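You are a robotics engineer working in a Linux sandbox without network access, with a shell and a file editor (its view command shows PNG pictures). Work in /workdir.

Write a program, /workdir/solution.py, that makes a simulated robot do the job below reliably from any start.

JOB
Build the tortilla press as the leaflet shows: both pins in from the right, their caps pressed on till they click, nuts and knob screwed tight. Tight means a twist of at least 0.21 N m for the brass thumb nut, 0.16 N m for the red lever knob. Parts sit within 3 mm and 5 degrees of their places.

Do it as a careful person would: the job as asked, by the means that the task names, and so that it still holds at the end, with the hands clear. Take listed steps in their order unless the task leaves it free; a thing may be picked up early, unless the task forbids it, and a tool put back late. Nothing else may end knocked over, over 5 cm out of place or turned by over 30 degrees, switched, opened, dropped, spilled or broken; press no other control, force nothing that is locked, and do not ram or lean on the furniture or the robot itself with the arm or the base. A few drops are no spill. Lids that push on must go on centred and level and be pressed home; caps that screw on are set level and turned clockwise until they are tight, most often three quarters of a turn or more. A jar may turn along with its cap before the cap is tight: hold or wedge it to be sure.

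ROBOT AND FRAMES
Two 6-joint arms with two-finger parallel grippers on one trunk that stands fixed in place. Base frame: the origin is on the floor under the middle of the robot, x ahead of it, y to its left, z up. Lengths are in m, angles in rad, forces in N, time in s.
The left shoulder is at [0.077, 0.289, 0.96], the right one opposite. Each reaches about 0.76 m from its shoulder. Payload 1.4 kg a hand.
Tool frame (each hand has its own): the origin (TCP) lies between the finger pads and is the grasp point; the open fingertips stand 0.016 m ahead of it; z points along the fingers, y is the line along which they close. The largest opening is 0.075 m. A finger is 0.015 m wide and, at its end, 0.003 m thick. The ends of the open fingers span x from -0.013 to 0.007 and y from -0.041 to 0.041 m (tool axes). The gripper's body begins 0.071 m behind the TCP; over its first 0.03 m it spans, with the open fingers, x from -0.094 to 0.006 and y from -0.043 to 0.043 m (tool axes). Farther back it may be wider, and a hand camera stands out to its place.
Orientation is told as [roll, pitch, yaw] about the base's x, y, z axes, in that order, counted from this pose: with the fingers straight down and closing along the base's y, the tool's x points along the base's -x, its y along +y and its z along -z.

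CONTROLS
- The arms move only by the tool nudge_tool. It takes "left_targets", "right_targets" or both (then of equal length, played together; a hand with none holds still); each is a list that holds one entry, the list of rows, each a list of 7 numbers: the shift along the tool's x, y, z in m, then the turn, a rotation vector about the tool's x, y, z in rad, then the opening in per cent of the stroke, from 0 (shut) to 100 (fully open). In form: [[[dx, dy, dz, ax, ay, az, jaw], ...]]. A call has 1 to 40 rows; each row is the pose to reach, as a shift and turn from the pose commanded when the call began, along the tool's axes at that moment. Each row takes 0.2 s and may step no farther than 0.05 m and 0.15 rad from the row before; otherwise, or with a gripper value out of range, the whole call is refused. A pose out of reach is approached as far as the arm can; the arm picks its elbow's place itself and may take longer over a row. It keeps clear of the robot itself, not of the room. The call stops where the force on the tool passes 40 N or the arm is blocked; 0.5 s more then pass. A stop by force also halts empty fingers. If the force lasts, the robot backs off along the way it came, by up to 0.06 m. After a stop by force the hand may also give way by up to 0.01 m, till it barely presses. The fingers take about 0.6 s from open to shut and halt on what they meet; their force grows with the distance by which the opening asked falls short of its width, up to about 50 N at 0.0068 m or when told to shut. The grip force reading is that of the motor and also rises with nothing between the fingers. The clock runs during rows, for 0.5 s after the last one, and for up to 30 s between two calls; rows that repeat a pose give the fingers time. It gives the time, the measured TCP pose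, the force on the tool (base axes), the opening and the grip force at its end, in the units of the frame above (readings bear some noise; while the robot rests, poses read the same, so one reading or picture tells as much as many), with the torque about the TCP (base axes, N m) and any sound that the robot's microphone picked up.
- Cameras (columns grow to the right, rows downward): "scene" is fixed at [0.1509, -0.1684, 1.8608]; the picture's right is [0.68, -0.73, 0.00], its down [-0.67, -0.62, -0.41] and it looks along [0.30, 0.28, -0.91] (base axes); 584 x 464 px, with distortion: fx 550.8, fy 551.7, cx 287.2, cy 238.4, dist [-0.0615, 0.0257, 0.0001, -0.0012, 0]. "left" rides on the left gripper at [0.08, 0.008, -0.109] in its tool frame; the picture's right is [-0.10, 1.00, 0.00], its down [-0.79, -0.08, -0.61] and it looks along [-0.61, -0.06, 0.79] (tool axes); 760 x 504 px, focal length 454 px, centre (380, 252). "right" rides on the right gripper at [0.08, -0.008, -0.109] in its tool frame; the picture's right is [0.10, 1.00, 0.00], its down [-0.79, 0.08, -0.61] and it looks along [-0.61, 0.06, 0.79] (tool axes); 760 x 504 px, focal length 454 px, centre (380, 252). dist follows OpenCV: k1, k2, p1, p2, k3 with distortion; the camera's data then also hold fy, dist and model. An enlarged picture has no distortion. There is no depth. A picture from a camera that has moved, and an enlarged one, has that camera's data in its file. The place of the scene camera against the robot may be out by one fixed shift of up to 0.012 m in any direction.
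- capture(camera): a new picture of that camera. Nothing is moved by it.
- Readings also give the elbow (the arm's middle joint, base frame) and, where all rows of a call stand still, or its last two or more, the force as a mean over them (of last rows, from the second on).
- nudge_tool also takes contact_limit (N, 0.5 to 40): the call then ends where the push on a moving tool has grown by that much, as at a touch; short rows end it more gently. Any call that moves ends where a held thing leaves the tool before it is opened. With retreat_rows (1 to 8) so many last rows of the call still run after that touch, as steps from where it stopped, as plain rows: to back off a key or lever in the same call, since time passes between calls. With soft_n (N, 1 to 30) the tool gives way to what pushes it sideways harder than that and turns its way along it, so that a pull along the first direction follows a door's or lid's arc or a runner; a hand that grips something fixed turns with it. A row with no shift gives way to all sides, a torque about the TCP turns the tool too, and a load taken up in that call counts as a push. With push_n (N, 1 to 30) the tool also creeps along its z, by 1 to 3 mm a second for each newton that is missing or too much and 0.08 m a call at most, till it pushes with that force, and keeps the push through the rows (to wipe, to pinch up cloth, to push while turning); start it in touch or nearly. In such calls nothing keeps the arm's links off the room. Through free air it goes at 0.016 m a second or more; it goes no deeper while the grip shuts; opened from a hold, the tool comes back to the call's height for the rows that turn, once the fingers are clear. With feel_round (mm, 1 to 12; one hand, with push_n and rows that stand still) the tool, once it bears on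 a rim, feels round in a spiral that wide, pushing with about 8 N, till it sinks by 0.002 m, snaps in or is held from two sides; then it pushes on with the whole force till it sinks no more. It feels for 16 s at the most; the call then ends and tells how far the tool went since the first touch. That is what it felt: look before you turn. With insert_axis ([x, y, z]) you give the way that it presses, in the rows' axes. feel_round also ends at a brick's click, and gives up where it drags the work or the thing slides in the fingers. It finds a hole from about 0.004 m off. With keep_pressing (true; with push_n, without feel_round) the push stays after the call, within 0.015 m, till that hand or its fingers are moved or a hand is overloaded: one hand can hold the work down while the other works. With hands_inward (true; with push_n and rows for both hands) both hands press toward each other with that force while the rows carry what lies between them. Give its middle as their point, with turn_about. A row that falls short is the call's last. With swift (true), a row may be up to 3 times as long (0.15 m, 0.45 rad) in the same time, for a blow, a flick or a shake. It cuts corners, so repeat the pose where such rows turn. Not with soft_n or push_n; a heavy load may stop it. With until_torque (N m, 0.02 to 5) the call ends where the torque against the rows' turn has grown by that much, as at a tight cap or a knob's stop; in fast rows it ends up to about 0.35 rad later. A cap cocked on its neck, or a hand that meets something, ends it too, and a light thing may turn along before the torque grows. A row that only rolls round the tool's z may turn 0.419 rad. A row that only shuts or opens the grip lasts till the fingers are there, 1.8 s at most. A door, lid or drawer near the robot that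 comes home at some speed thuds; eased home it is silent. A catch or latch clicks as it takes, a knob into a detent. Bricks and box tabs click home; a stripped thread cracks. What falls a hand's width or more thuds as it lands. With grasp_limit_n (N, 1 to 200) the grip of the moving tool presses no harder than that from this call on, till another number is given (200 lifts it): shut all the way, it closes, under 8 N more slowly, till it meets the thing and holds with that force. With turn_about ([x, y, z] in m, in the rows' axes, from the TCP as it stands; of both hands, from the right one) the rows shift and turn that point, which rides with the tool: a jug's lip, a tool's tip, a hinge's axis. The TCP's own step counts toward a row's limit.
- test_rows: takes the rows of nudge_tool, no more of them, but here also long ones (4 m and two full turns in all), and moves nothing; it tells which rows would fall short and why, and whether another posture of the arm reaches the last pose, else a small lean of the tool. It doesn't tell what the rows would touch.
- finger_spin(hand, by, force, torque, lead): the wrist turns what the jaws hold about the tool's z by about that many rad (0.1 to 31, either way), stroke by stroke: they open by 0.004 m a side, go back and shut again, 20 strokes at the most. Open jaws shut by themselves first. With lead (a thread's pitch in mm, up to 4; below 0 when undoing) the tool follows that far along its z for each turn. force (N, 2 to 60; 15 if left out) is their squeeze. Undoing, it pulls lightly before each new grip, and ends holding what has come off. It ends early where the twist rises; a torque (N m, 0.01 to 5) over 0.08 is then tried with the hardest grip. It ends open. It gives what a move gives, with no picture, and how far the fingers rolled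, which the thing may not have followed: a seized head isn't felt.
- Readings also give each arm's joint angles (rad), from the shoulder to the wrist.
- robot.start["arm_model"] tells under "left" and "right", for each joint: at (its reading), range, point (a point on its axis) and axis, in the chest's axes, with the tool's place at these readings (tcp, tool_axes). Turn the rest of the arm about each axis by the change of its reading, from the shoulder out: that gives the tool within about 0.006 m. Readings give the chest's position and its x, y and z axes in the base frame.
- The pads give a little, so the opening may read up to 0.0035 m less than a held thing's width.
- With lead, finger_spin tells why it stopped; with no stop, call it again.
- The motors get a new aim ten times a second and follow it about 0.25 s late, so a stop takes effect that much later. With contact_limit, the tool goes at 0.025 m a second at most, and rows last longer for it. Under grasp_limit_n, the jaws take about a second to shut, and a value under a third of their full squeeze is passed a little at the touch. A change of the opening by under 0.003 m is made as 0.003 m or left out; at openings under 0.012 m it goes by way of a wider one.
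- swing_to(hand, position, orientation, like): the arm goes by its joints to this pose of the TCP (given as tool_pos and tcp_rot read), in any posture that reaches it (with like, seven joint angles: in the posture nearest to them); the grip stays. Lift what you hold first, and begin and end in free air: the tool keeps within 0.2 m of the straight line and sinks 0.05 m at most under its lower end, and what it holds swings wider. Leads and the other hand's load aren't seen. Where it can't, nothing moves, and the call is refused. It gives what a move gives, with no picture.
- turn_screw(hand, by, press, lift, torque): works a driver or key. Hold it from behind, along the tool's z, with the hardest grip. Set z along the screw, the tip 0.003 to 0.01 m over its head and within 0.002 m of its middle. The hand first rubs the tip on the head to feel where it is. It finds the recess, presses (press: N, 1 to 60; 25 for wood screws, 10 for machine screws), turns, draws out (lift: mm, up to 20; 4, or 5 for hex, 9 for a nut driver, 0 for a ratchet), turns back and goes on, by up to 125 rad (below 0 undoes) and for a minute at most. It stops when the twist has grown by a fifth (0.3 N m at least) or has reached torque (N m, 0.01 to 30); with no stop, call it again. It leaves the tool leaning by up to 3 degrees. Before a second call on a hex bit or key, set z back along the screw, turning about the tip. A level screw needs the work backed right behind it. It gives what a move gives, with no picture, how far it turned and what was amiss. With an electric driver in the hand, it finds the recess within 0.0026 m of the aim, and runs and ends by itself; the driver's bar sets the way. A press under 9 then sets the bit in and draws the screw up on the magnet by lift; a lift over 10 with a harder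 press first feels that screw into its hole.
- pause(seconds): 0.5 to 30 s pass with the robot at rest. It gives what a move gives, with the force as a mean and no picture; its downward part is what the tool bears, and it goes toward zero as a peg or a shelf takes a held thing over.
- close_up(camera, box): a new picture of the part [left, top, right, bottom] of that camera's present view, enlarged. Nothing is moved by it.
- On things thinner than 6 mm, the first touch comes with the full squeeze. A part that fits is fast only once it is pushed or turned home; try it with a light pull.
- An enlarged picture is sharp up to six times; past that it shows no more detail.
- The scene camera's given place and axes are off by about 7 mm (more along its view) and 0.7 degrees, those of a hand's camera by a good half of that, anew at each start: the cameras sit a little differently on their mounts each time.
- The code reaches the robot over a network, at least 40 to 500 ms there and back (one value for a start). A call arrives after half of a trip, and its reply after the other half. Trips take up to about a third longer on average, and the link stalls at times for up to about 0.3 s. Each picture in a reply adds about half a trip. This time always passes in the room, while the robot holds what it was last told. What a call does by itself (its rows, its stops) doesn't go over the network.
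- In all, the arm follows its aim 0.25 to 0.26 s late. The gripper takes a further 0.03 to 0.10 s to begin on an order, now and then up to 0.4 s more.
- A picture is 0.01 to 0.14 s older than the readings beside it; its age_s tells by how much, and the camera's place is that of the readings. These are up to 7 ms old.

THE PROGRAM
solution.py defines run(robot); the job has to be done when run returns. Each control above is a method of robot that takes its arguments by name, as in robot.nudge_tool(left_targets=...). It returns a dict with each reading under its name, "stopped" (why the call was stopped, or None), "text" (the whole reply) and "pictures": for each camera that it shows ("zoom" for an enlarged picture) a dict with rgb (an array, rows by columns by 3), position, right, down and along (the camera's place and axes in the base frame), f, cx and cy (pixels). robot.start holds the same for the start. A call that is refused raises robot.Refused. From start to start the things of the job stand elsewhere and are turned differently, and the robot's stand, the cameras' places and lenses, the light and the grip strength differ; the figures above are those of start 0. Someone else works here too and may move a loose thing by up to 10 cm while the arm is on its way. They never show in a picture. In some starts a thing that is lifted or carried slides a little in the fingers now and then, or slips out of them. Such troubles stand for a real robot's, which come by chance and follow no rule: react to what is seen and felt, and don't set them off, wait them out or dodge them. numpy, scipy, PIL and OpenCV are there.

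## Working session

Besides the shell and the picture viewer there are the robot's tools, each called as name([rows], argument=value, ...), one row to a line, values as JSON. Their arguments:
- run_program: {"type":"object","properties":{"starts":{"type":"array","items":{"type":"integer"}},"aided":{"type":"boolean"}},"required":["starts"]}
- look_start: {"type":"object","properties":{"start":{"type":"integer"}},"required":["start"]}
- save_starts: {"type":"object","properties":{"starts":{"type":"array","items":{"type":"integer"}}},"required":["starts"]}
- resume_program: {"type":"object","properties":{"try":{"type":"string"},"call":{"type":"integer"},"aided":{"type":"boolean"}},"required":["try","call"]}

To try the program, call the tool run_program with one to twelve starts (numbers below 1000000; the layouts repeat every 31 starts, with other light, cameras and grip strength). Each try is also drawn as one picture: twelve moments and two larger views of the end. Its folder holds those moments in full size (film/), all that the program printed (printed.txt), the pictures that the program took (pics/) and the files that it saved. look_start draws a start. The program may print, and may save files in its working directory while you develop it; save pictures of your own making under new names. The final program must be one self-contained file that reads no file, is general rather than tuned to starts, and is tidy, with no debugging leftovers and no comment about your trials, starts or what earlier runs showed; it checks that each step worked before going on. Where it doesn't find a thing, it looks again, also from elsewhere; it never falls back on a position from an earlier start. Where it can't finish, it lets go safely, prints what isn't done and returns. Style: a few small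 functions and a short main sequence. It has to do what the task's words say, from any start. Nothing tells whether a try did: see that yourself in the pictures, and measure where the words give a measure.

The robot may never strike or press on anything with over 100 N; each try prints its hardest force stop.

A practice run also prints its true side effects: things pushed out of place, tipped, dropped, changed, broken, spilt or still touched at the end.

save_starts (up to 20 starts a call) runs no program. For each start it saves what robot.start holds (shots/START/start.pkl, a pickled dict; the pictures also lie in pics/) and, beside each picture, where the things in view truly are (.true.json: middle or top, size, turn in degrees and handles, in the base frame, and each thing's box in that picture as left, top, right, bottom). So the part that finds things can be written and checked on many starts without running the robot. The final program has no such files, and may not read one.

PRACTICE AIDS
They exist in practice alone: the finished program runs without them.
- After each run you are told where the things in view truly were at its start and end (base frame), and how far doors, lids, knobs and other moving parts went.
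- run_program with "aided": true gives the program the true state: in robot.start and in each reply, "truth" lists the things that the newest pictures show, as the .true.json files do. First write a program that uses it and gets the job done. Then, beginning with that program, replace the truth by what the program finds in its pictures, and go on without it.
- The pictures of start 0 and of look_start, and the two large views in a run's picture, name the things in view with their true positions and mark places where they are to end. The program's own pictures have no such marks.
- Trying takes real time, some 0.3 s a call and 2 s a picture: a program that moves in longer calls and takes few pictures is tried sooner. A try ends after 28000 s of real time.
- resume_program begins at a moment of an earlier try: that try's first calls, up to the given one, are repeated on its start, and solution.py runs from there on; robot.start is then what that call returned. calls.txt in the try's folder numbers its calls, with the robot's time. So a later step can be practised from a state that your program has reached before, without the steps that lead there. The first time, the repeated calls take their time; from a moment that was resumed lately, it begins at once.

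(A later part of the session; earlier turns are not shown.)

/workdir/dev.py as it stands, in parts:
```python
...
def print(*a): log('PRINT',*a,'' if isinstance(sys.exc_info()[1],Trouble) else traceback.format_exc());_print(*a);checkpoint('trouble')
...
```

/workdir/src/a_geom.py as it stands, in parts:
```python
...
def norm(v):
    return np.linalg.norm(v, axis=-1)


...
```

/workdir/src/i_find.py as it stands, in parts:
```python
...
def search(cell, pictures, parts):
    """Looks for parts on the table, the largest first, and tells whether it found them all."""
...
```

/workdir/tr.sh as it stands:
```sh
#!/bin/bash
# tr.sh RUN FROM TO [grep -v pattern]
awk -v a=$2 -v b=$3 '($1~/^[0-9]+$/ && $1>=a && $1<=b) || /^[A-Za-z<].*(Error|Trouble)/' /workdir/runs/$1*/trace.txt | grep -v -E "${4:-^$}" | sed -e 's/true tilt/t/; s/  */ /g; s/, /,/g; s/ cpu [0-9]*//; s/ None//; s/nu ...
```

View /tmp/m.png

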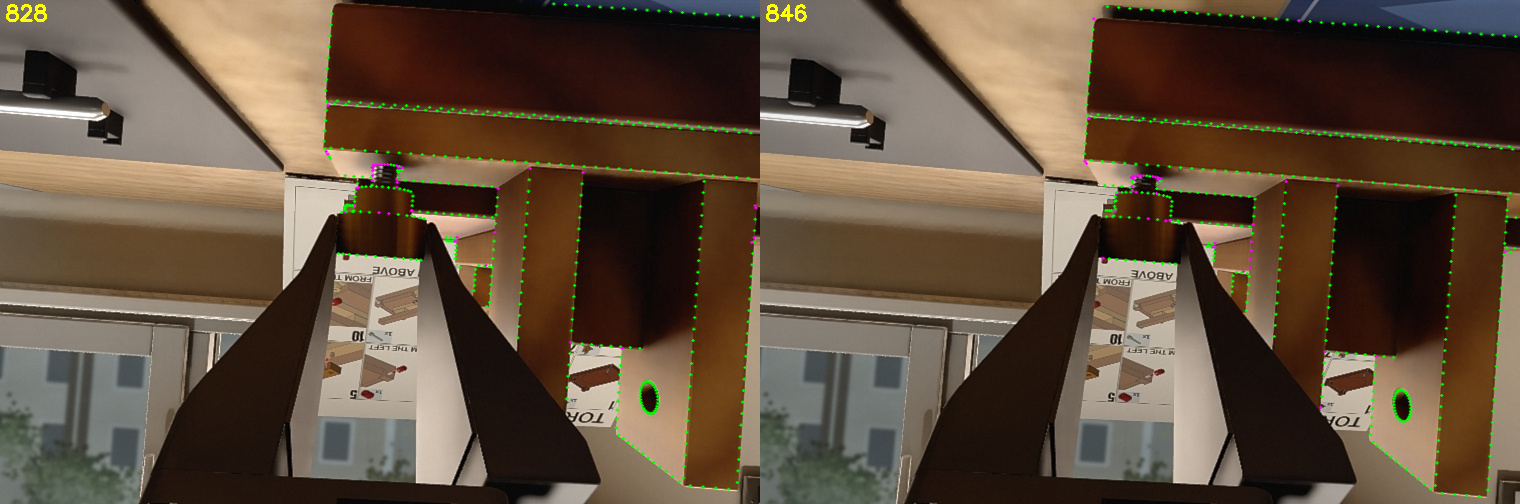

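```bash
cd /workdir; cat > /tmp/b.py <<'EOF'
import re,glob,numpy as np
for f in sorted(glob.glob('/workdir/runs/033*/trace.txt')+glob.glob('/workdir/runs/030*/trace.txt')):
    name=None;D={};last=None
    for l in open(f):
        if '> do_step' in l: name=l.split('seat of ')[1].strip()
        m=re.search(r'F\[([^\]]*)\]',l)
        if m: last=np.linalg.norm(eval(m[1]))
        if '< stroke' in l:
            w=l.split()[4]
            D.setdefault(name,[]).append((last,float(w) if w!='TROUBLE' else 0))
    print(f[14:25],end=' ')
    for k,v in D.items():
        v=np.array(v);t=v[v[:,1]>.2,0]
        print(f'| {k[:6]} n{len(v):3d} med{np.median(v[:,0]):4.1f} max{v[:,0].max():5.1f} >9:{(v[:,0]>9).sum():2d} tight{t.max() if len(t) else 0:5.1f}',end=' ')
    print()
EOF
python /tmp/b.py; W=150 ./tr.sh 033_start26 700 900 'see |park|NOT |> stroke| \. |settled' | sed -n 1,70p
```

```text
030_start62 | first  n 83 med 2.6 max  6.9 >9: 0 tight  3.7 | second n 77 med 4.3 max 10.9 >9: 5 tight  5.7 | knob n 72 med 2.6 max  4.8 >9: 0 tight  4.7 
030_start63 
030_start64 | first  n 97 med 2.9 max  7.1 >9: 0 tight  5.9 | second n 87 med 2.9 max  7.9 >9: 0 tight  5.2 | knob n 76 med 3.0 max  6.1 >9: 0 tight  6.1 
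030_start65 | first  n102 med 2.1 max  5.2 >9: 0 tight  3.3 | second n 77 med 3.6 max  7.1 >9: 0 tight  5.5 | knob n 55 med 2.2 max  5.3 >9: 0 tight  4.5 
030_start67 | first  n 73 med 2.9 max  9.2 >9: 1 tight  4.2 | second n 68 med 2.6 max  7.5 >9: 0 tight  7.1 | knob n 58 med 2.3 max  5.7 >9: 0 tight  5.7 
030_start68 | first  n 72 med 2.6 max  6.8 >9: 0 tight  3.2 | second n 67 med 3.0 max 10.4 >9: 3 tight  5.5 | knob n 62 med 2.5 max  4.4 >9: 0 tight  4.4 
030_start69 | first  n 76 med 2.6 max  4.6 >9: 0 tight  3.5 | second n 91 med 3.4 max  8.7 >9: 0 tight  8.7 | knob n 69 med 2.6 max  5.0 >9: 0 tight  3.9 
030_start70 | first  n205 med 3.5 max  5.6 >9: 0 tight  4.8 | second n 88 med 2.3 max  4.6 >9: 0 tight  3.2 | knob n 30 med 2.8 max  7.1 >9: 0 tight  3.0 
030_start72 | first  n 73 med 3.1 max  6.1 >9: 0 tight  4.0 | second n 62 med 2.6 max  6.4 >9: 0 tight  4.6 | knob n 58 med 2.0 max  6.6 >9: 0 tight  6.6 
030_start75 | first  n 94 med 2.1 max  5.9 >9: 0 tight  2.7 | second n 87 med 3.5 max 10.9 >9: 2 tight  7.0 | knob n 62 med 2.5 max  5.6 >9: 0 tight  3.9 
030_start76 | first  n 89 med 3.2 max  6.8 >9: 0 tight  5.3 | second n 60 med 2.4 max  4.6 >9: 0 tight  4.6 | knob n 61 med 3.1 max  5.9 >9: 0 tight  5.9 
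030_start77 | first  n 83 med 2.8 max  9.0 >9: 1 tight  9.0 | second n 81 med 3.1 max  8.5 >9: 0 tight  8.3 | knob n 60 med 2.6 max  5.0 >9: 0 tight  4.5 
033_start16 | first  n 83 med 3.0 max  9.5 >9: 1 tight  8.1 | second n 88 med 5.6 max 16.7 >9:15 tight  6.6 
033_start17 | first  n 86 med 3.2 max 12.0 >9: 2 tight  4.2 | second n 71 med 3.4 max  8.7 >9: 0 tight  7.2 | knob n 74 med 2.7 max  5.0 >9: 0 tight  4.5 
033_start18 | first  n 73 med 1.9 max  5.2 >9: 0 tight  4.2 | second n 83 med 3.8 max 15.4 >9: 6 tight  7.9 | knob n 65 med 2.3 max  5.2 >9: 0 tight  5.2 
033_start19 | first  n 78 med 3.0 max  9.5 >9: 1 tight  8.6 | second n 76 med 3.4 max 11.0 >9: 1 tight  7.6 | knob n 70 med 2.7 max  4.7 >9: 0 tight  4.1 
033_start20 | first  n100 med 2.3 max  6.5 >9: 0 tight  4.4 | second n 89 med 3.9 max  7.8 >9: 0 tight  6.4 | knob n 59 med 2.6 max  5.1 >9: 0 tight  4.9 
033_start21 | first  n100 med 2.6 max  5.6 >9: 0 tight  3.7 | second n 46 med 3.1 max  8.2 >9: 0 tight  4.6 | knob n 61 med 3.3 max  7.2 >9: 0 tight  3.7 
033_start22 | first  n 82 med 4.1 max  9.2 >9: 4 tight  8.3 | second n 74 med 4.9 max 14.8 >9:10 tight  4.1 | knob n 70 med 2.5 max  4.7 >9: 0 tight  3.0 
033_start23 | first  n 88 med 2.7 max  6.8 >9: 0 tight  4.5 | second n 86 med 3.4 max 11.1 >9: 2 tight  8.0 | knob n 55 med 3.0 max  6.3 >9: 0 tight  6.3 
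033_start24 | first  n 95 med 2.9 max  6.9 >9: 0 tight  3.2 | second n 76 med 2.8 max  6.9 >9: 0 tight  2.7 | knob n 64 med 2.9 max  5.3 >9: 0 tight  4.5 
033_start25 | first  n 91 med 2.1 max  5.2 >9: 0 tight  5.2 | second n 69 med 3.5 max  8.0 >9: 0 tight  5.9 
033_start26 | first  n 92 med 2.4 max  5.5 >9: 0 tight  3.7 | second n384 med 3.1 max 14.8 >9: 8 tight  5.5 | knob n 61 med 2.9 max  4.4 >9: 0 tight  4.4 
033_start27 | first  n 88 med 2.1 max  4.2 >9: 0 tight  3.9 | second n 71 med 3.9 max  7.0 >9: 0 tight  6.9 | knob n 56 med 2.5 max  5.4 >9: 0 tight  3.0 
 700 1775.8 < stroke 0.05567 offset [0.0 0.0 1.5] turn [-0.0 0.0 0.0]
 701 1778.7 < stroke 0.0485 offset [0.0 0.0 1.4] turn [-0.0 0.0 0.0]
 702 1781.7 < stroke 0.03201 offset [0.0 0.0 1.4] turn [-0.0 0.0 0.0]
 703 1784.5 < stroke 0.05026 offset [0.0 0.0 1.3] turn [-0.0 0.0 0.0]
 704 1787.3 < stroke 0.0406 offset [0.0 0.0 1.3] turn [-0.0 0.0 0.0]
 708 1797.0 < stroke 0.003698 offset [ 0.0 -0.0 1.3] turn [-0.0 0.0 -0.0]
 709 1799.8 < stroke 0.03328 offset [0.0 0.0 1.2] turn [-0.0 0.0 -0.0]
 710 1802.8 < stroke 0.06507 offset [0.0 0.0 1.2] turn [-0.0 0.0 -0.0]
 711 1805.6 < stroke 0.0323 offset [ 0.0 -0.0 1.1] turn [-0.0 0.0 -0.0]
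 712 1808.4 < stroke -0.001285 offset [ 0.0 -0.0 1.1] turn [-0.0 0.0 -0.0]
 713 1811.2 < stroke 0.008804 offset [0.0 0.0 1.0] turn [-0.0 0.0 -0.0]
 717 1821.3 < stroke 0.03306 offset [0.0 0.0 1.0] turn [ 0.0 -0.0 -0.0]
 718 1824.1 < stroke 0.03254 offset [0.0 0.0 1.0] turn [ 0.0 -0.0 -0.0]
 719 1827.1 < stroke 0.07061 offset [0.0 0.0 0.9] turn [ 0.0 -0.0 -0.0]
 720 1829.9 < stroke 0.0599 offset [-0.0 0.0 0.9] turn [ 0.0 -0.0 -0.0]
 721 1832.7 < stroke 0.07149 offset [0.0 0.0 0.8] turn [ 0.0 -0.0 -0.0]
 725 1842.3 < stroke -0.00592 offset [-0.0 0.0 0.8] turn [-0.0 0.0 -0.0]
 726 1845.1 < stroke 0.04213 offset [0.0 0.0 0.8] turn [-0.0 0.0 -0.0]
 727 1848.2 < stroke 0.01161 offset [0.0 0.0 0.7] turn [-0.0 0.0 -0.0]
 728 1850.9 < stroke 0.0234 offset [0.0 0.0 0.7] turn [-0.0 0.0 -0.0]
 729 1853.7 < stroke 0.0827 offset [-0.0 0.0 0.6] turn [-0.0 0.0 -0.0]
 733 1863.5 < stroke 0.00534 offset [0.0 0.0 0.7] turn [ 0.0 -0.0 -0.0]
 734 1866.3 < stroke 0.06335 offset [-0.0 -0.0 0.7] turn [ 0.0 -0.0 -0.0]
 735 1869.2 < stroke 0.0552 offset [-0.0 -0.0 0.6] turn [ 0.0 -0.0 -0.0]
 736 1872.1 < stroke 0.03172 offset [-0.0 0.0 0.6] turn [ 0.0 -0.0 -0.0]
 737 1874.9 < stroke 0.02726 offset [ 0.0 -0.0 0.5] turn [ 0.0 -0.0 -0.0]
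 741 1884.5 < stroke -0.01638 offset [-0.0 0.0 0.5] turn [-0.0 -0.0 -0.0]
 742 1887.3 < stroke 0.01348 offset [-0.0 0.0 0.4] turn [-0.0 -0.0 -0.0]
 743 1890.5 < stroke 0.03078 offset [-0.0 0.0 0.4] turn [-0.0 -0.0 -0.0]
 744 1893.3 < stroke 0.08442 offset [-0.0 -0.0 0.3] turn [-0.0 -0.0 -0.0]
 745 1896.1 < stroke 0.05131 offset [-0.0 0.0 0.3] turn [-0.0 -0.0 -0.0]
 749 1905.8 < stroke 0.03387 offset [0.0 0.0 0.3] turn [-0.0 0.0 0.0]
 750 1908.6 < stroke -0.02523 offset [0.0 0.0 0.2] turn [-0.0 0.0 0.0]
 751 1911.6 < stroke -0.01774 offset [0.0 0.0 0.2] turn [-0.0 0.0 0.0]
 752 1914.4 < stroke 0.04421 offset [0.0 0.0 0.1] turn [-0.0 0.0 0.0]
 753 1917.2 < stroke 0.01454 offset [0.0 0.0 0.1] turn [-0.0 0.0 0.0]
 754 1920.0 < stroke 0.005983 offset [0.0 0.0 0.0] turn [-0.0 0.0 0.0]
 758 1930.0 < stroke 0.04436 offset [-0.0 -0.0 0.0] turn [ 0.0 -0.0 0.0]
 759 1932.9 < stroke 0.05099 offset [-0.0 -0.0 0.0] turn [ 0.0 -0.0 0.0]
 760 1935.9 < stroke 0.02175 offset [-0.0 -0.0 0.0] turn [ 0.0 -0.0 0.0]
 761 1938.7 < stroke 0.054 offset [-0.0 -0.0 0.0] turn [ 0.0 -0.0 0.0]
 762 1941.5 < stroke 0.007097 offset [-0.0 -0.0 0.0] turn [ 0.0 -0.0 0.0]
 763 1944.3 < stroke 0.01019 offset [-0.0 -0.0 0.0] turn [ 0.0 -0.0 0.0]
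 767 1954.4 < stroke 0.02481 offset [0.0 0.0 0.0] turn [-0.0 -0.0 -0.0]
 768 1957.2 < stroke 0.03543 offset [0.0 0.0 0.0] turn [-0.0 -0.0 -0.0]
 769 1960.2 < stroke 0.03122 offset [0.0 0.0 0.0] turn [-0.0 -0.0 -0.0]
 770 1963.0 < stroke 0.04691 offset [0.0 0.0 0.0] turn [-0.0 -0.0 -0.0]
 771 1965.8 < stroke 0.0116 offset [0.0 0.0 0.0] turn [-0.0 -0.0 -0.0]
 772 1968.6 < stroke 0.04453 offset [0.0 0.0 0.0] turn [-0.0 -0.0 -0.0]
 776 1978.6 < stroke 0.06646 offset [ 0.0 0.0 -0.0] turn [-0.0 0.0 0.0]
 777 1981.4 < stroke 0.03289 offset [ 0.0 0.0 -0.0] turn [-0.0 0.0 0.0]
 778 1984.5 < stroke 0.03134 offset [ 0.0 0.0 -0.0] turn [-0.0 0.0 0.0]
 779 1987.3 < stroke 0.04285 offset [ 0.0 0.0 -0.0] turn [-0.0 0.0 0.0]
 780 1990.1 < stroke 0.0554 offset [ 0.0 0.0 -0.0] turn [-0.0 0.0 0.0]
 781 1992.9 < stroke 0.0316 offset [ 0.0 0.0 -0.0] turn [-0.0 0.0 0.0]
 785 2003.0 < stroke 0.04386 offset [0.0 0.0 0.0] turn [-0.0 0.0 -0.0]
 786 2005.8 < stroke 0.03432 offset [0.0 0.0 0.0] turn [-0.0 0.0 -0.0]
 787 2008.8 < stroke 0.02383 offset [0.0 0.0 0.0] turn [-0.0 0.0 -0.0]
 788 2011.6 < stroke 0.04451 offset [0.0 0.0 0.0] turn [-0.0 0.0 -0.0]
 789 2014.4 < stroke 0.1264 offset [0.0 0.0 0.0] turn [-0.0 0.0 -0.0]
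 790 2017.2 < stroke 0.4016 offset [0.0 0.0 0.0] turn [-0.0 0.0 -0.0]
 790 2017.2 < tighten -1.35 offset [0.0 0.0 0.0] turn [-0.0 0.0 -0.0]
 790 2017.2 > tighten left seat of first nut -1.35 0.1
 794 2026.4 < stroke 0.268 offset [0.0 0.0 0.0] turn [-0.0 0.0 0.0]
 795 2028.4 < stroke 0.3359 offset [0.0 0.0 0.0] turn [-0.0 0.0 0.0]
 796 2030.4 < stroke 0.3604 offset [0.0 0.0 0.0] turn [-0.0 0.0 0.0]
 797 2032.4 < stroke 0.4176 offset [0.0 0.0 0.0] turn [-0.0 0.0 0.0]
 797 2032.4 < tighten -0.01 offset [0.0 0.0 0.0] turn [-0.0 0.0 0.0]
 799 2034.6 > let_go left
 802 2039.0 < screw_on offset [-0.3 -0.2 -0.0] turn [ 0.1 -0.1 0.0]
```

```bash
cd /workdir; W=150 ./tr.sh 033_start26 800 2300 'see |park|NOT |> stroke| \. |settled|< stroke' | head -70; W=150 ./tr.sh 033_start26 880 930 'see . (base|plate|block|fork|long|first)|park|NOT . (base|plate|block|long|first)|> stroke' | head -70
```

```text
 802 2039.0 < screw_on offset [-0.3 -0.2 -0.0] turn [ 0.1 -0.1 0.0]
 802 2039.0 > verify seat of first nut
 802 2039.0 > inspect first nut
 806 2049.9 < inspect True
 806 2049.9 < verify offset [-0.5 -0.1 -0.6] turn [ 0.0 -0.1 0.0]
 806 2049.9 < do_step offset [-0.5 -0.1 -0.6] turn [ 0.0 -0.1 0.0]
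 806 2049.9 == checkpoint do_step
 806 2049.9 > do_step seat of second nut
 806 2049.9 > screw_on seat of second nut
 806 2049.9 > place_part seat of second nut
 806 2049.9 > fetch second nut
 806 2049.9 > locate second nut
 806 2049.9 > inspect second nut
 808 2058.7 > recheck left second nut
 808 2058.7 < recheck False
 810 2068.1 > recheck left second nut
 810 2068.1 < recheck False
 810 2068.1 < inspect True
 810 2068.1 < locate
 810 2068.1 > make_room second nut [,,]
 810 2068.1 > plan_fetch second nut [station(left),station(right)]
 810 2068.1 < plan_fetch [[[station(right),station(right)],]]
 810 2068.1 < make_room [[[station(right),station(right)],]]
 810 2068.1 > pick_up second nut station(right)
 810 2068.1 > take_hold right second nut
 822 2098.3 < fetch station(right)
 822 2098.3 > carry station(right)
 824 2104.2 < carry
 824 2104.2 > peck right seat of second nut
 824 2104.2 > align right seat of second nut 2
 825 2104.2 > watch right seat of second nut
 827 2113.9 < watch offset [-2.2 1.2 35.3] turn [-0.3 -0.2 0.2]
 828 2115.6 > watch right seat of second nut
 830 2121.2 < watch offset [ 0.3 0.2 22.6] turn [-0.6 0.0 0.2]
 832 2124.1 < align offset [ 0.2 -0.6 21.9] turn [ 0.0 -0.3 0.0]
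 834 2126.4 > drive right seat of second nut
 840 2133.3 < drive True offset [-0.5 0.3 0.7] turn [-0.0 0.1 -0.2]
 841 2133.3 < peck offset [-0.0 1.4 0.6] turn [ 0.3 -0.0 0.2]
 841 2133.3 > let_go right base
 844 2138.3 < place_part offset [-0.5 1.6 1.3] turn [0.3 0.0 0.2]
 844 2138.3 > regrasp seat of second nut [left,right]
 844 2138.3 > make_room second nut []
 844 2138.3 < make_room [[[station(right)],]]
 844 2138.3 > take_hold right second nut
 853 2162.3 < regrasp right offset [-0.2 1.2 7.0] turn [0.3 0.2 0.0]
 853 2162.3 > tighten right seat of second nut 0 [0] 0.25
2186 4859.2 < tighten TROUBLE there is no room to turn the second nut
2186 4859.2 < screw_on TROUBLE there is no room to turn the second nut
2186 4859.2 PRINT second nut: there is no room to turn the second nut 
2186 4859.2 == checkpoint trouble
2186 4859.2 > free_hands seat of second nut
2186 4859.2 > let_go right base
2189 4863.8 < free_hands offset [-0.0 0.0 1.5] turn [-0.0 0.0 0.0]
2189 4863.8 > locate base
2189 4863.8 > inspect base
2194 4883.9 < inspect True
2194 4883.9 > locate second nut
2194 4883.9 > inspect second nut
2198 4894.1 < inspect True
2198 4894.1 > screw_on seat of second nut
2198 4894.1 > regrasp seat of second nut [left,right]
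2198 4894.1 > make_room second nut []
2198 4894.1 < make_room [[[station(right)],]]
2198 4894.1 > take_hold right second nut
2208 4923.3 < regrasp right offset [0.0 0.2 1.6] turn [ 0.1 -0.0 -0.0]
2208 4923.3 > tighten right seat of second nut 0 [0] 0.25
2282 5168.9 < tighten -0.64 offset [ 0.0 -0.0 0.0] turn [-0.0 0.0 -0.0]
2282 5168.9 > tighten right seat of second nut -0.64 0.1
2287 5181.8 < tighten 0.07 offset [-0.0 -0.0 -0.0] turn [0.0 0.0 0.0]
2289 5184.5 > let_go right
 880 2290.4 see r second nut n44 sh0.78 m0.48 [-0.0 0.1 0.0] [ 0.0 0.0 -0.0] 
 881 2300.2 . r 40 w35.3 g0.1 F[-2.1,-0.6,0.5] T[0.05,0.01,0.0] 
 882 2302.2 . r 6 w35.3 g0.0 F[-2.3,0.5,0.6] T[-0.01,-0.02,-0.01] 
 883 2303.7 . r 4 w26.3 g57.0 F[-2.45,1.54,-0.32] T[-0.04,-0.11,0.0] 
 884 2312.6 . r 40 w25.2 g57.7 F[-2.5,-2.5,4.3] T[0.04,-0.04,0.07] 
 885 2319.5 . r 31 w25.2 g56.3 F[-1.72,-1.83,2.12] T[0.08,-0.27,0.04] 
 885 2319.5 < stroke 0.05906 offset [0.0 0.0 4.4] turn [-0.0 -0.0 -0.0]
 886 2319.5 see r second nut n45 sh0.77 m0.55 [0.0 0.1 0.0] [ 0.0 -0.0 -0.0] 
 887 2329.0 . r 40 w35.3 g0.1 F[-2.7,-0.7,0.7] T[-0.02,-0.02,-0.05] 
 888 2331.0 . r 6 w35.3 g0.1 F[-1.6,-0.6,1.0] T[0.03,0.0,-0.01] 
 889 2332.5 . r 4 w25.2 g57.0 F[1.38,1.43,0.34] T[-0.04,-0.05,0.0] 
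 890 2341.4 . r 40 w24.9 g57.2 F[-9.1,-9.6,12.6] T[-0.09,0.11,0.02] 
 891 2348.3 . r 31 w24.9 g57.0 F[-6.02,-2.29,7.22] T[0.17,0.08,0.02] 
 891 2348.3 < stroke 0.0447 offset [0.0 0.0 4.0] turn [-0.0 0.0 -0.0]
 892 2348.3 see r second nut n46 sh0.77 m0.54 [-0.0 0.2 -0.1] [ 0.1 -0.0 -0.0] 
 893 2357.7 . r 40 w35.0 g0.1 F[0.4,0.1,0.8] T[0.0,0.0,-0.01] 
 894 2359.6 . r 6 w35.0 g0.1 F[-1.4,-0.4,1.0] T[0.0,-0.01,0.03] 
 895 2361.2 . r 4 w26.3 g56.8 F[-1.24,0.56,-0.13] T[0.05,-0.05,0.02] 
 896 2370.3 . r 40 w25.2 g57.3 F[-12.0,-10.6,11.9] T[0.16,-0.23,0.06] 
 897 2377.3 . r 31 w25.2 g57.5 F[-4.9,0.53,6.02] T[0.01,-0.1,0.04] 
 897 2377.3 < stroke 0.03322 offset [ 0.0 -0.0 3.4] turn [ 0.0 -0.0 -0.0]
 898 2377.3 see r second nut n44 sh0.77 m0.52 [-0.0 0.1 0.0] [ 0.0 -0.0 -0.0] 
 899 2387.5 . r 40 w35.0 g0.0 F[-1.2,-0.6,0.0] T[-0.01,-0.02,0.0] 
 900 2389.5 . r 6 w35.0 g0.1 F[-2.6,-0.7,0.7] T[0.03,0.0,-0.02] 
 901 2391.0 . r 4 w25.2 g56.7 F[-0.8,0.53,-0.1] T[0.03,-0.02,0.05] 
 902 2399.8 . r 40 w25.2 g57.2 F[-12.9,-12.3,16.3] T[-0.03,0.06,0.07] 
 903 2406.9 . r 31 w25.2 g57.6 F[-5.91,-2.64,6.01] T[0.17,0.11,0.04] 
 903 2406.9 < stroke 0.07143 offset [ 0.0 -0.0 3.0] turn [-0.0 0.0 0.0]
 904 2406.9 see r second nut n44 sh0.76 m0.57 [-0.0 0.1 -0.0] [ 0.1 0.0 -0.0] 
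 905 2417.7 . r 40 w35.0 g0.1 F[-2.8,-0.5,1.2] T[-0.02,0.03,0.01] 
 906 2419.7 . r 6 w35.0 g0.0 F[-1.1,-0.4,0.0] T[-0.03,-0.01,0.0] 
 907 2421.2 . r 4 w26.3 g57.0 F[-2.02,-0.09,0.5] T[-0.02,-0.04,0.0] 
 908 2430.1 . r 40 w25.2 g56.9 F[-8.4,-6.1,7.2] T[0.1,-0.18,0.05] 
 909 2436.6 . r 29 w25.2 g56.9 F[-4.63,-2.11,5.86] T[0.07,0.11,0.03] 
 909 2436.6 < stroke 0.05637 offset [0.0 0.0 2.6] turn [-0.0 -0.0 -0.0]
 910 2436.6 see r second nut n45 sh0.75 m0.54 [-0.0 0.1 -0.0] [ 0.0 0.0 -0.0] 
 911 2447.3 . r 40 w35.0 g0.0 F[-1.0,0.3,-0.3] T[-0.02,-0.02,-0.03] 
 912 2448.8 . r 4 w35.0 g0.1 F[-1.6,-0.4,0.1] T[-0.03,0.03,0.01] 
 913 2450.4 . r 4 w26.6 g57.0 F[-1.48,0.87,0.06] T[-0.01,-0.02,-0.02] 
 914 2457.4 . r 31 w26.6 g56.9 F[-1.67,-5.67,6.24] T[0.03,-0.2,0.08] 
 914 2457.4 < stroke 0.07711 offset [0.0 0.0 2.5] turn [-0.0 -0.0 -0.0]
 915 2457.4 see r second nut n48 sh0.78 m0.63 [ 0.1 -0.1 -0.1] [ 0.0 -0.0 0.0] 
 916 2462.9 . r 21 w35.6 g0.0 F[-1.7,-0.9,0.7] T[0.02,0.0,0.01] 
 917 2464.5 . r 4 w26.9 g56.9 F[-1.46,0.35,0.18] T[-0.04,-0.01,0.02] 
 918 2468.6 . r 17 w26.9 g57.3 F[0.12,-0.86,2.4] T[0.12,-0.18,-0.04] 
 918 2468.6 < stroke -0.04116 offset [ 0.0 -0.0 2.3] turn [ 0.0 0.0 -0.0]
 919 2468.6 see r second nut n48 sh0.78 m0.67 [0.0 0.0 0.1] [0.0 0.0 0.0] 
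 920 2471.5 . r 8 w35.8 g0.0 F[-1.3,-0.5,-0.5] T[-0.01,0.0,-0.03] 
 921 2473.1 . r 4 w26.9 g56.4 F[0.13,0.04,-0.04] T[-0.01,-0.03,0.02] 
 922 2476.0 . r 11 w26.9 g57.2 F[2.11,1.59,0.57] T[-0.06,0.16,0.04] 
 922 2476.0 < stroke 0.06008 offset [-0.0 0.0 2.3] turn [-0.0 0.0 0.0]
 923 2476.0 see r second nut n48 sh0.78 m0.63 [-0.1 0.1 0.1] [ 0.0 -0.0 -0.0] 
 924 2479.8 . r 12 w35.0 g0.1 F[-0.8,0.2,0.1] T[-0.01,-0.02,0.0] 
 925 2481.3 . r 4 w26.6 g57.1 F[-2.34,0.97,-0.18] T[0.0,-0.01,-0.02] 
 926 2485.5 . r 17 w26.6 g56.4 F[0.25,-1.79,3.72] T[0.08,-0.27,-0.01] 
 926 2485.5 < stroke -0.007476 offset [ 0.0 -0.0 2.4] turn [-0.0 -0.0 -0.0]
 927 2485.5 see r second nut n47 sh0.79 m0.66 [ 0.0 0.1 -0.2] [ 0.0 -0.0 0.0] 
 928 2489.2 . r 12 w35.6 g0.1 F[-1.6,-0.4,-0.4] T[0.03,0.0,-0.03] 
 929 2490.8 . r 4 w25.2 g57.0 F[-1.66,1.57,-0.19] T[-0.03,-0.01,-0.01] 
 930 2494.9 . r 17 w25.2 g56.5 F[-0.09,-1.64,2.58] T[0.06,-0.26,0.03] 
 930 2494.9 < stroke 0.03147 offset [-0.0 -0.0 2.2] turn [ 0.0 -0.0 0.0]
```

```bash
cd /workdir; F='see . (base|plate|block|fork|first)|park|NOT . (base|plate|block|first)|> stroke'; W=150 ./tr.sh 033_start18 712 750 "$F" | head -70; echo ======; W=150 ./tr.sh 033_start22 100 114 "$F"
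```

```text
 713 1849.4 . l 31 w43.5 g0.0 F[-0.55,0.02,0.27] T[0.01,0.01,-0.01] 
 714 1849.4 < inspect True
 714 1849.4 < verify offset [-0.1 0.2 0.2] turn [-0.0 -0.0 -0.0]
 714 1849.4 < do_step offset [-0.1 0.2 0.2] turn [-0.0 -0.0 -0.0]
 714 1849.4 == checkpoint do_step
 714 1849.4 > do_step seat of second nut
 714 1849.4 > screw_on seat of second nut
 714 1849.4 > place_part seat of second nut
 714 1849.4 > fetch second nut
 714 1849.4 > locate second nut
 714 1849.4 > inspect second nut
 715 1856.8 . l 29 w43.5 g0.0 F[0.59,0.42,0.35] T[0.01,0.03,0.04] 
 716 1863.5 . r 27 w34.8 g0.0 F[0.13,-0.24,0.8] T[-0.02,0.0,-0.03] 
 717 1863.5 > recheck right second nut
 717 1863.5 < recheck False
 717 1863.5 see r second nut n104 sh0.49 m0.47 [-2.3 -0.4 8.2] [10.4 5.7 0.0] 
 718 1872.3 . r 29 w34.8 g0.0 F[-0.79,-1.03,0.07] T[0.03,0.04,0.02] 
 719 1872.3 > recheck right second nut
 719 1872.3 < recheck False
 719 1872.3 see r second nut n101 sh0.47 m0.49 [ 6.7 2.1 -6.0] [-0.4 1.1 -0.0] 
 719 1872.3 < inspect True
 719 1872.3 < locate
 719 1872.3 > make_room second nut [,,]
 719 1872.3 > plan_fetch second nut [station(left),station(right)]
 719 1872.3 < plan_fetch [[[station(right),station(right)],]]
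 719 1872.3 < make_room [[[station(right),station(right)],]]
 719 1872.3 > pick_up second nut station(right)
 719 1872.3 > take_hold right second nut
 720 1881.6 . r 33 w43.8 g0.1 F[0.29,0.43,-0.13] T[-0.02,0.01,-0.05] 
 721 1881.6 see r long pin n68 sh0.67 m0.45 [-0.6 0.0 -0.8] [-0.1 -0.1 -0.0] 
 721 1881.6 see r second nut n106 sh0.48 m0.37 [ 1.4 -0.3 -2.7] [0.7 0.3 0.0] 
 722 1883.7 . r 3 w43.8 g0.0 F[-1.2,-0.3,0.8] T[-0.01,0.02,0.03] 
 722 1883.7 settled 0.8
 723 1883.7 see r long pin n68 sh0.65 m0.42 [ 0.2 0.1 -0.3] [-0.1 0.1 -0.0] 
 723 1883.7 see r second nut n108 sh0.47 m0.37 [ 0.7 -0.2 -0.6] [0.1 0.0 0.0] 
 724 1885.8 . r 2 w43.2 g0.0 F[-2.4,-7.7,28.6] T[-0.38,-0.49,-0.13] 
 724 1885.8 < take_hold TROUBLE the right hand is held up by something
 724 1885.8 < pick_up TROUBLE the right hand is held up by something
 724 1885.8 < fetch TROUBLE the right hand is held up by something
 724 1885.8 < place_part TROUBLE the right hand is held up by something
 724 1885.8 < screw_on TROUBLE the right hand is held up by something
 724 1885.8 PRINT second nut: the right hand is held up by something 
 724 1885.8 == checkpoint trouble
 724 1885.8 > free_hands seat of second nut
 724 1885.8 > let_go right base
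 725 1887.0 . r 2 w43.5 g0.0 F[-1.7,-1.3,8.2] T[-0.09,-0.14,-0.06] 
 726 1888.6 . r 4 w43.8 g0.1 F[-0.34,-0.67,2.05] T[-0.01,-0.05,0.0] 
 727 1890.4 . r 5 w43.8 g0.1 F[-0.2,0.0,-0.1] T[-0.01,-0.02,0.01] 
 727 1890.4 < free_hands offset [-161.0 -5.7 -42.9] turn [10.9 10.0 -0.3]
 727 1890.4 > locate base
 727 1890.4 > inspect base
 728 1897.1 . r 29 w43.8 g0.1 F[0.1,0.16,-1.03] T[-0.02,0.0,0.03] 
 729 1902.6 . l 21 w43.5 g0.1 F[-0.11,0.02,0.71] T[0.01,-0.01,-0.02] 
 731 1910.1 . l 27 w43.5 g0.1 F[0.05,-0.17,-0.06] T[-0.02,-0.01,-0.01] 
 732 1910.1 < inspect True
 732 1910.1 > locate second nut
 732 1910.1 > inspect second nut
 733 1918.9 . l 37 w43.5 g0.0 F[0.95,0.73,0.99] T[0.02,0.03,0.01] 
 734 1926.5 . r 30 w43.8 g0.1 F[0.31,0.03,0.22] T[-0.01,0.02,0.02] 
 735 1926.5 > recheck right second nut
 735 1926.5 < recheck False
 735 1926.5 see r second nut n104 sh0.49 m0.50 [ 1.2 1.5 -1.0] [-0.0 -0.6 0.0] 
 736 1935.2 . r 29 w43.8 g0.1 F[-0.31,0.04,0.73] T[0.02,0.0,-0.02] 
 737 1935.2 > recheck right second nut
 737 1935.2 < recheck False
 737 1935.2 NOT r second nut n103 sh0.51 m0.22 [1.3 0.9 0.1] [-0.0 0.3 0.0] 
 738 1945.3 . r 35 w43.8 g0.1 F[-0.05,-0.03,0.18] T[0.01,0.03,0.01] 
 739 1945.3 > recheck right second nut
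 739 1945.3 < recheck False
 739 1945.3 NOT r second nut n104 sh0.42 m0.30 [-1.0 -0.4 0.9] [-0.0 0.2 -0.0] 
======
 101 260.3 . r 2 w59.7 g50.1 F[-0.4,-0.9,-1.0] T[-0.03,0.01,0.0] 
 101 260.3 settled 1.0
 102 261.7 . r 4 w59.7 g50.0 F[0.5,-0.4,2.6] T[-0.08,0.18,-0.01] 
 102 261.7 > let_go right
 103 262.8 . r 2 w59.7 g49.6 F[-1.1,-1.4,0.6] T[-0.01,0.0,0.02] 
 104 264.2 . r 4 w74.9 g0.0 F[1.06,1.3,-0.16] T[-0.02,0.03,0.0] 
 105 265.8 . r 5 w74.9 g0.0 F[0.4,-0.4,-1.0] T[0.0,-0.02,0.01] 
 105 265.8 < make_room
 105 265.8 > locate long pin
 105 265.8 > inspect long pin
 106 273.0 . r 28 w74.9 g0.0 F[0.24,0.24,-0.02] T[0.01,0.01,-0.03] 
 107 273.0 > recheck right long pin
 107 273.0 < recheck False
 107 273.0 see r long pin n324 sh0.68 m0.45 [-0.1 -0.8 -0.1] [-0.5 0.2 0.0] 
 108 280.3 . r 24 w74.9 g0.1 F[0.58,-0.2,-0.07] T[-0.01,-0.01,-0.01] 
 109 280.3 > recheck right long pin
 109 280.3 < recheck False
 109 280.3 see r long pin n307 sh0.64 m0.49 [-0.7 0.4 -0.6] [ 0.0 -0.3 0.0] 
 109 280.3 < inspect True
 109 280.3 < locate
 109 280.3 > make_room long pin [,,,]
 109 280.3 > plan_fetch long pin [station(right)]
 109 280.3 < plan_fetch [[[station(right),station(right)],]]
 109 280.3 < make_room [[[station(right),station(right)],]]
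 109 280.3 > pick_up long pin station(right)
 109 280.3 > take_hold right long pin
 110 285.9 . r 18 w23.6 g0.0 F[-0.26,0.0,0.37] T[-0.01,-0.03,0.02] 
 111 285.9 see r long pin n269 sh0.64 m0.36 [-0.1 -0.1 -0.4] [0.2 0.3 0.0] 
 112 287.8 . r 3 w23.6 g0.1 F[-0.8,-0.5,-0.2] T[0.01,0.0,0.0] 
 112 287.8 settled 1.3
 113 287.8 see r long pin n291 sh0.63 m0.35 [-0.5 0.2 -0.3] [ 0.1 -0.3 0.0] 
 114 289.5 . r 2 w23.6 g0.1 F[-5.3,-1.3,9.3] T[-0.05,0.08,0.02] 
 114 289.5 < take_hold TROUBLE the right hand is held up by something
 114 289.5 < pick_up TROUBLE the right hand is held up by something
 114 289.5 < fetch TROUBLE the right hand is held up by something
 114 289.5 < place_part TROUBLE the right hand is held up by something
 114 289.5 < fit_pin TROUBLE the right hand is held up by something
 114 289.5 PRINT long pin: the right hand is held up by something 
 114 289.5 == checkpoint trouble
 114 289.5 > free_hands seat of long pin
 114 289.5 > let_go right base
```

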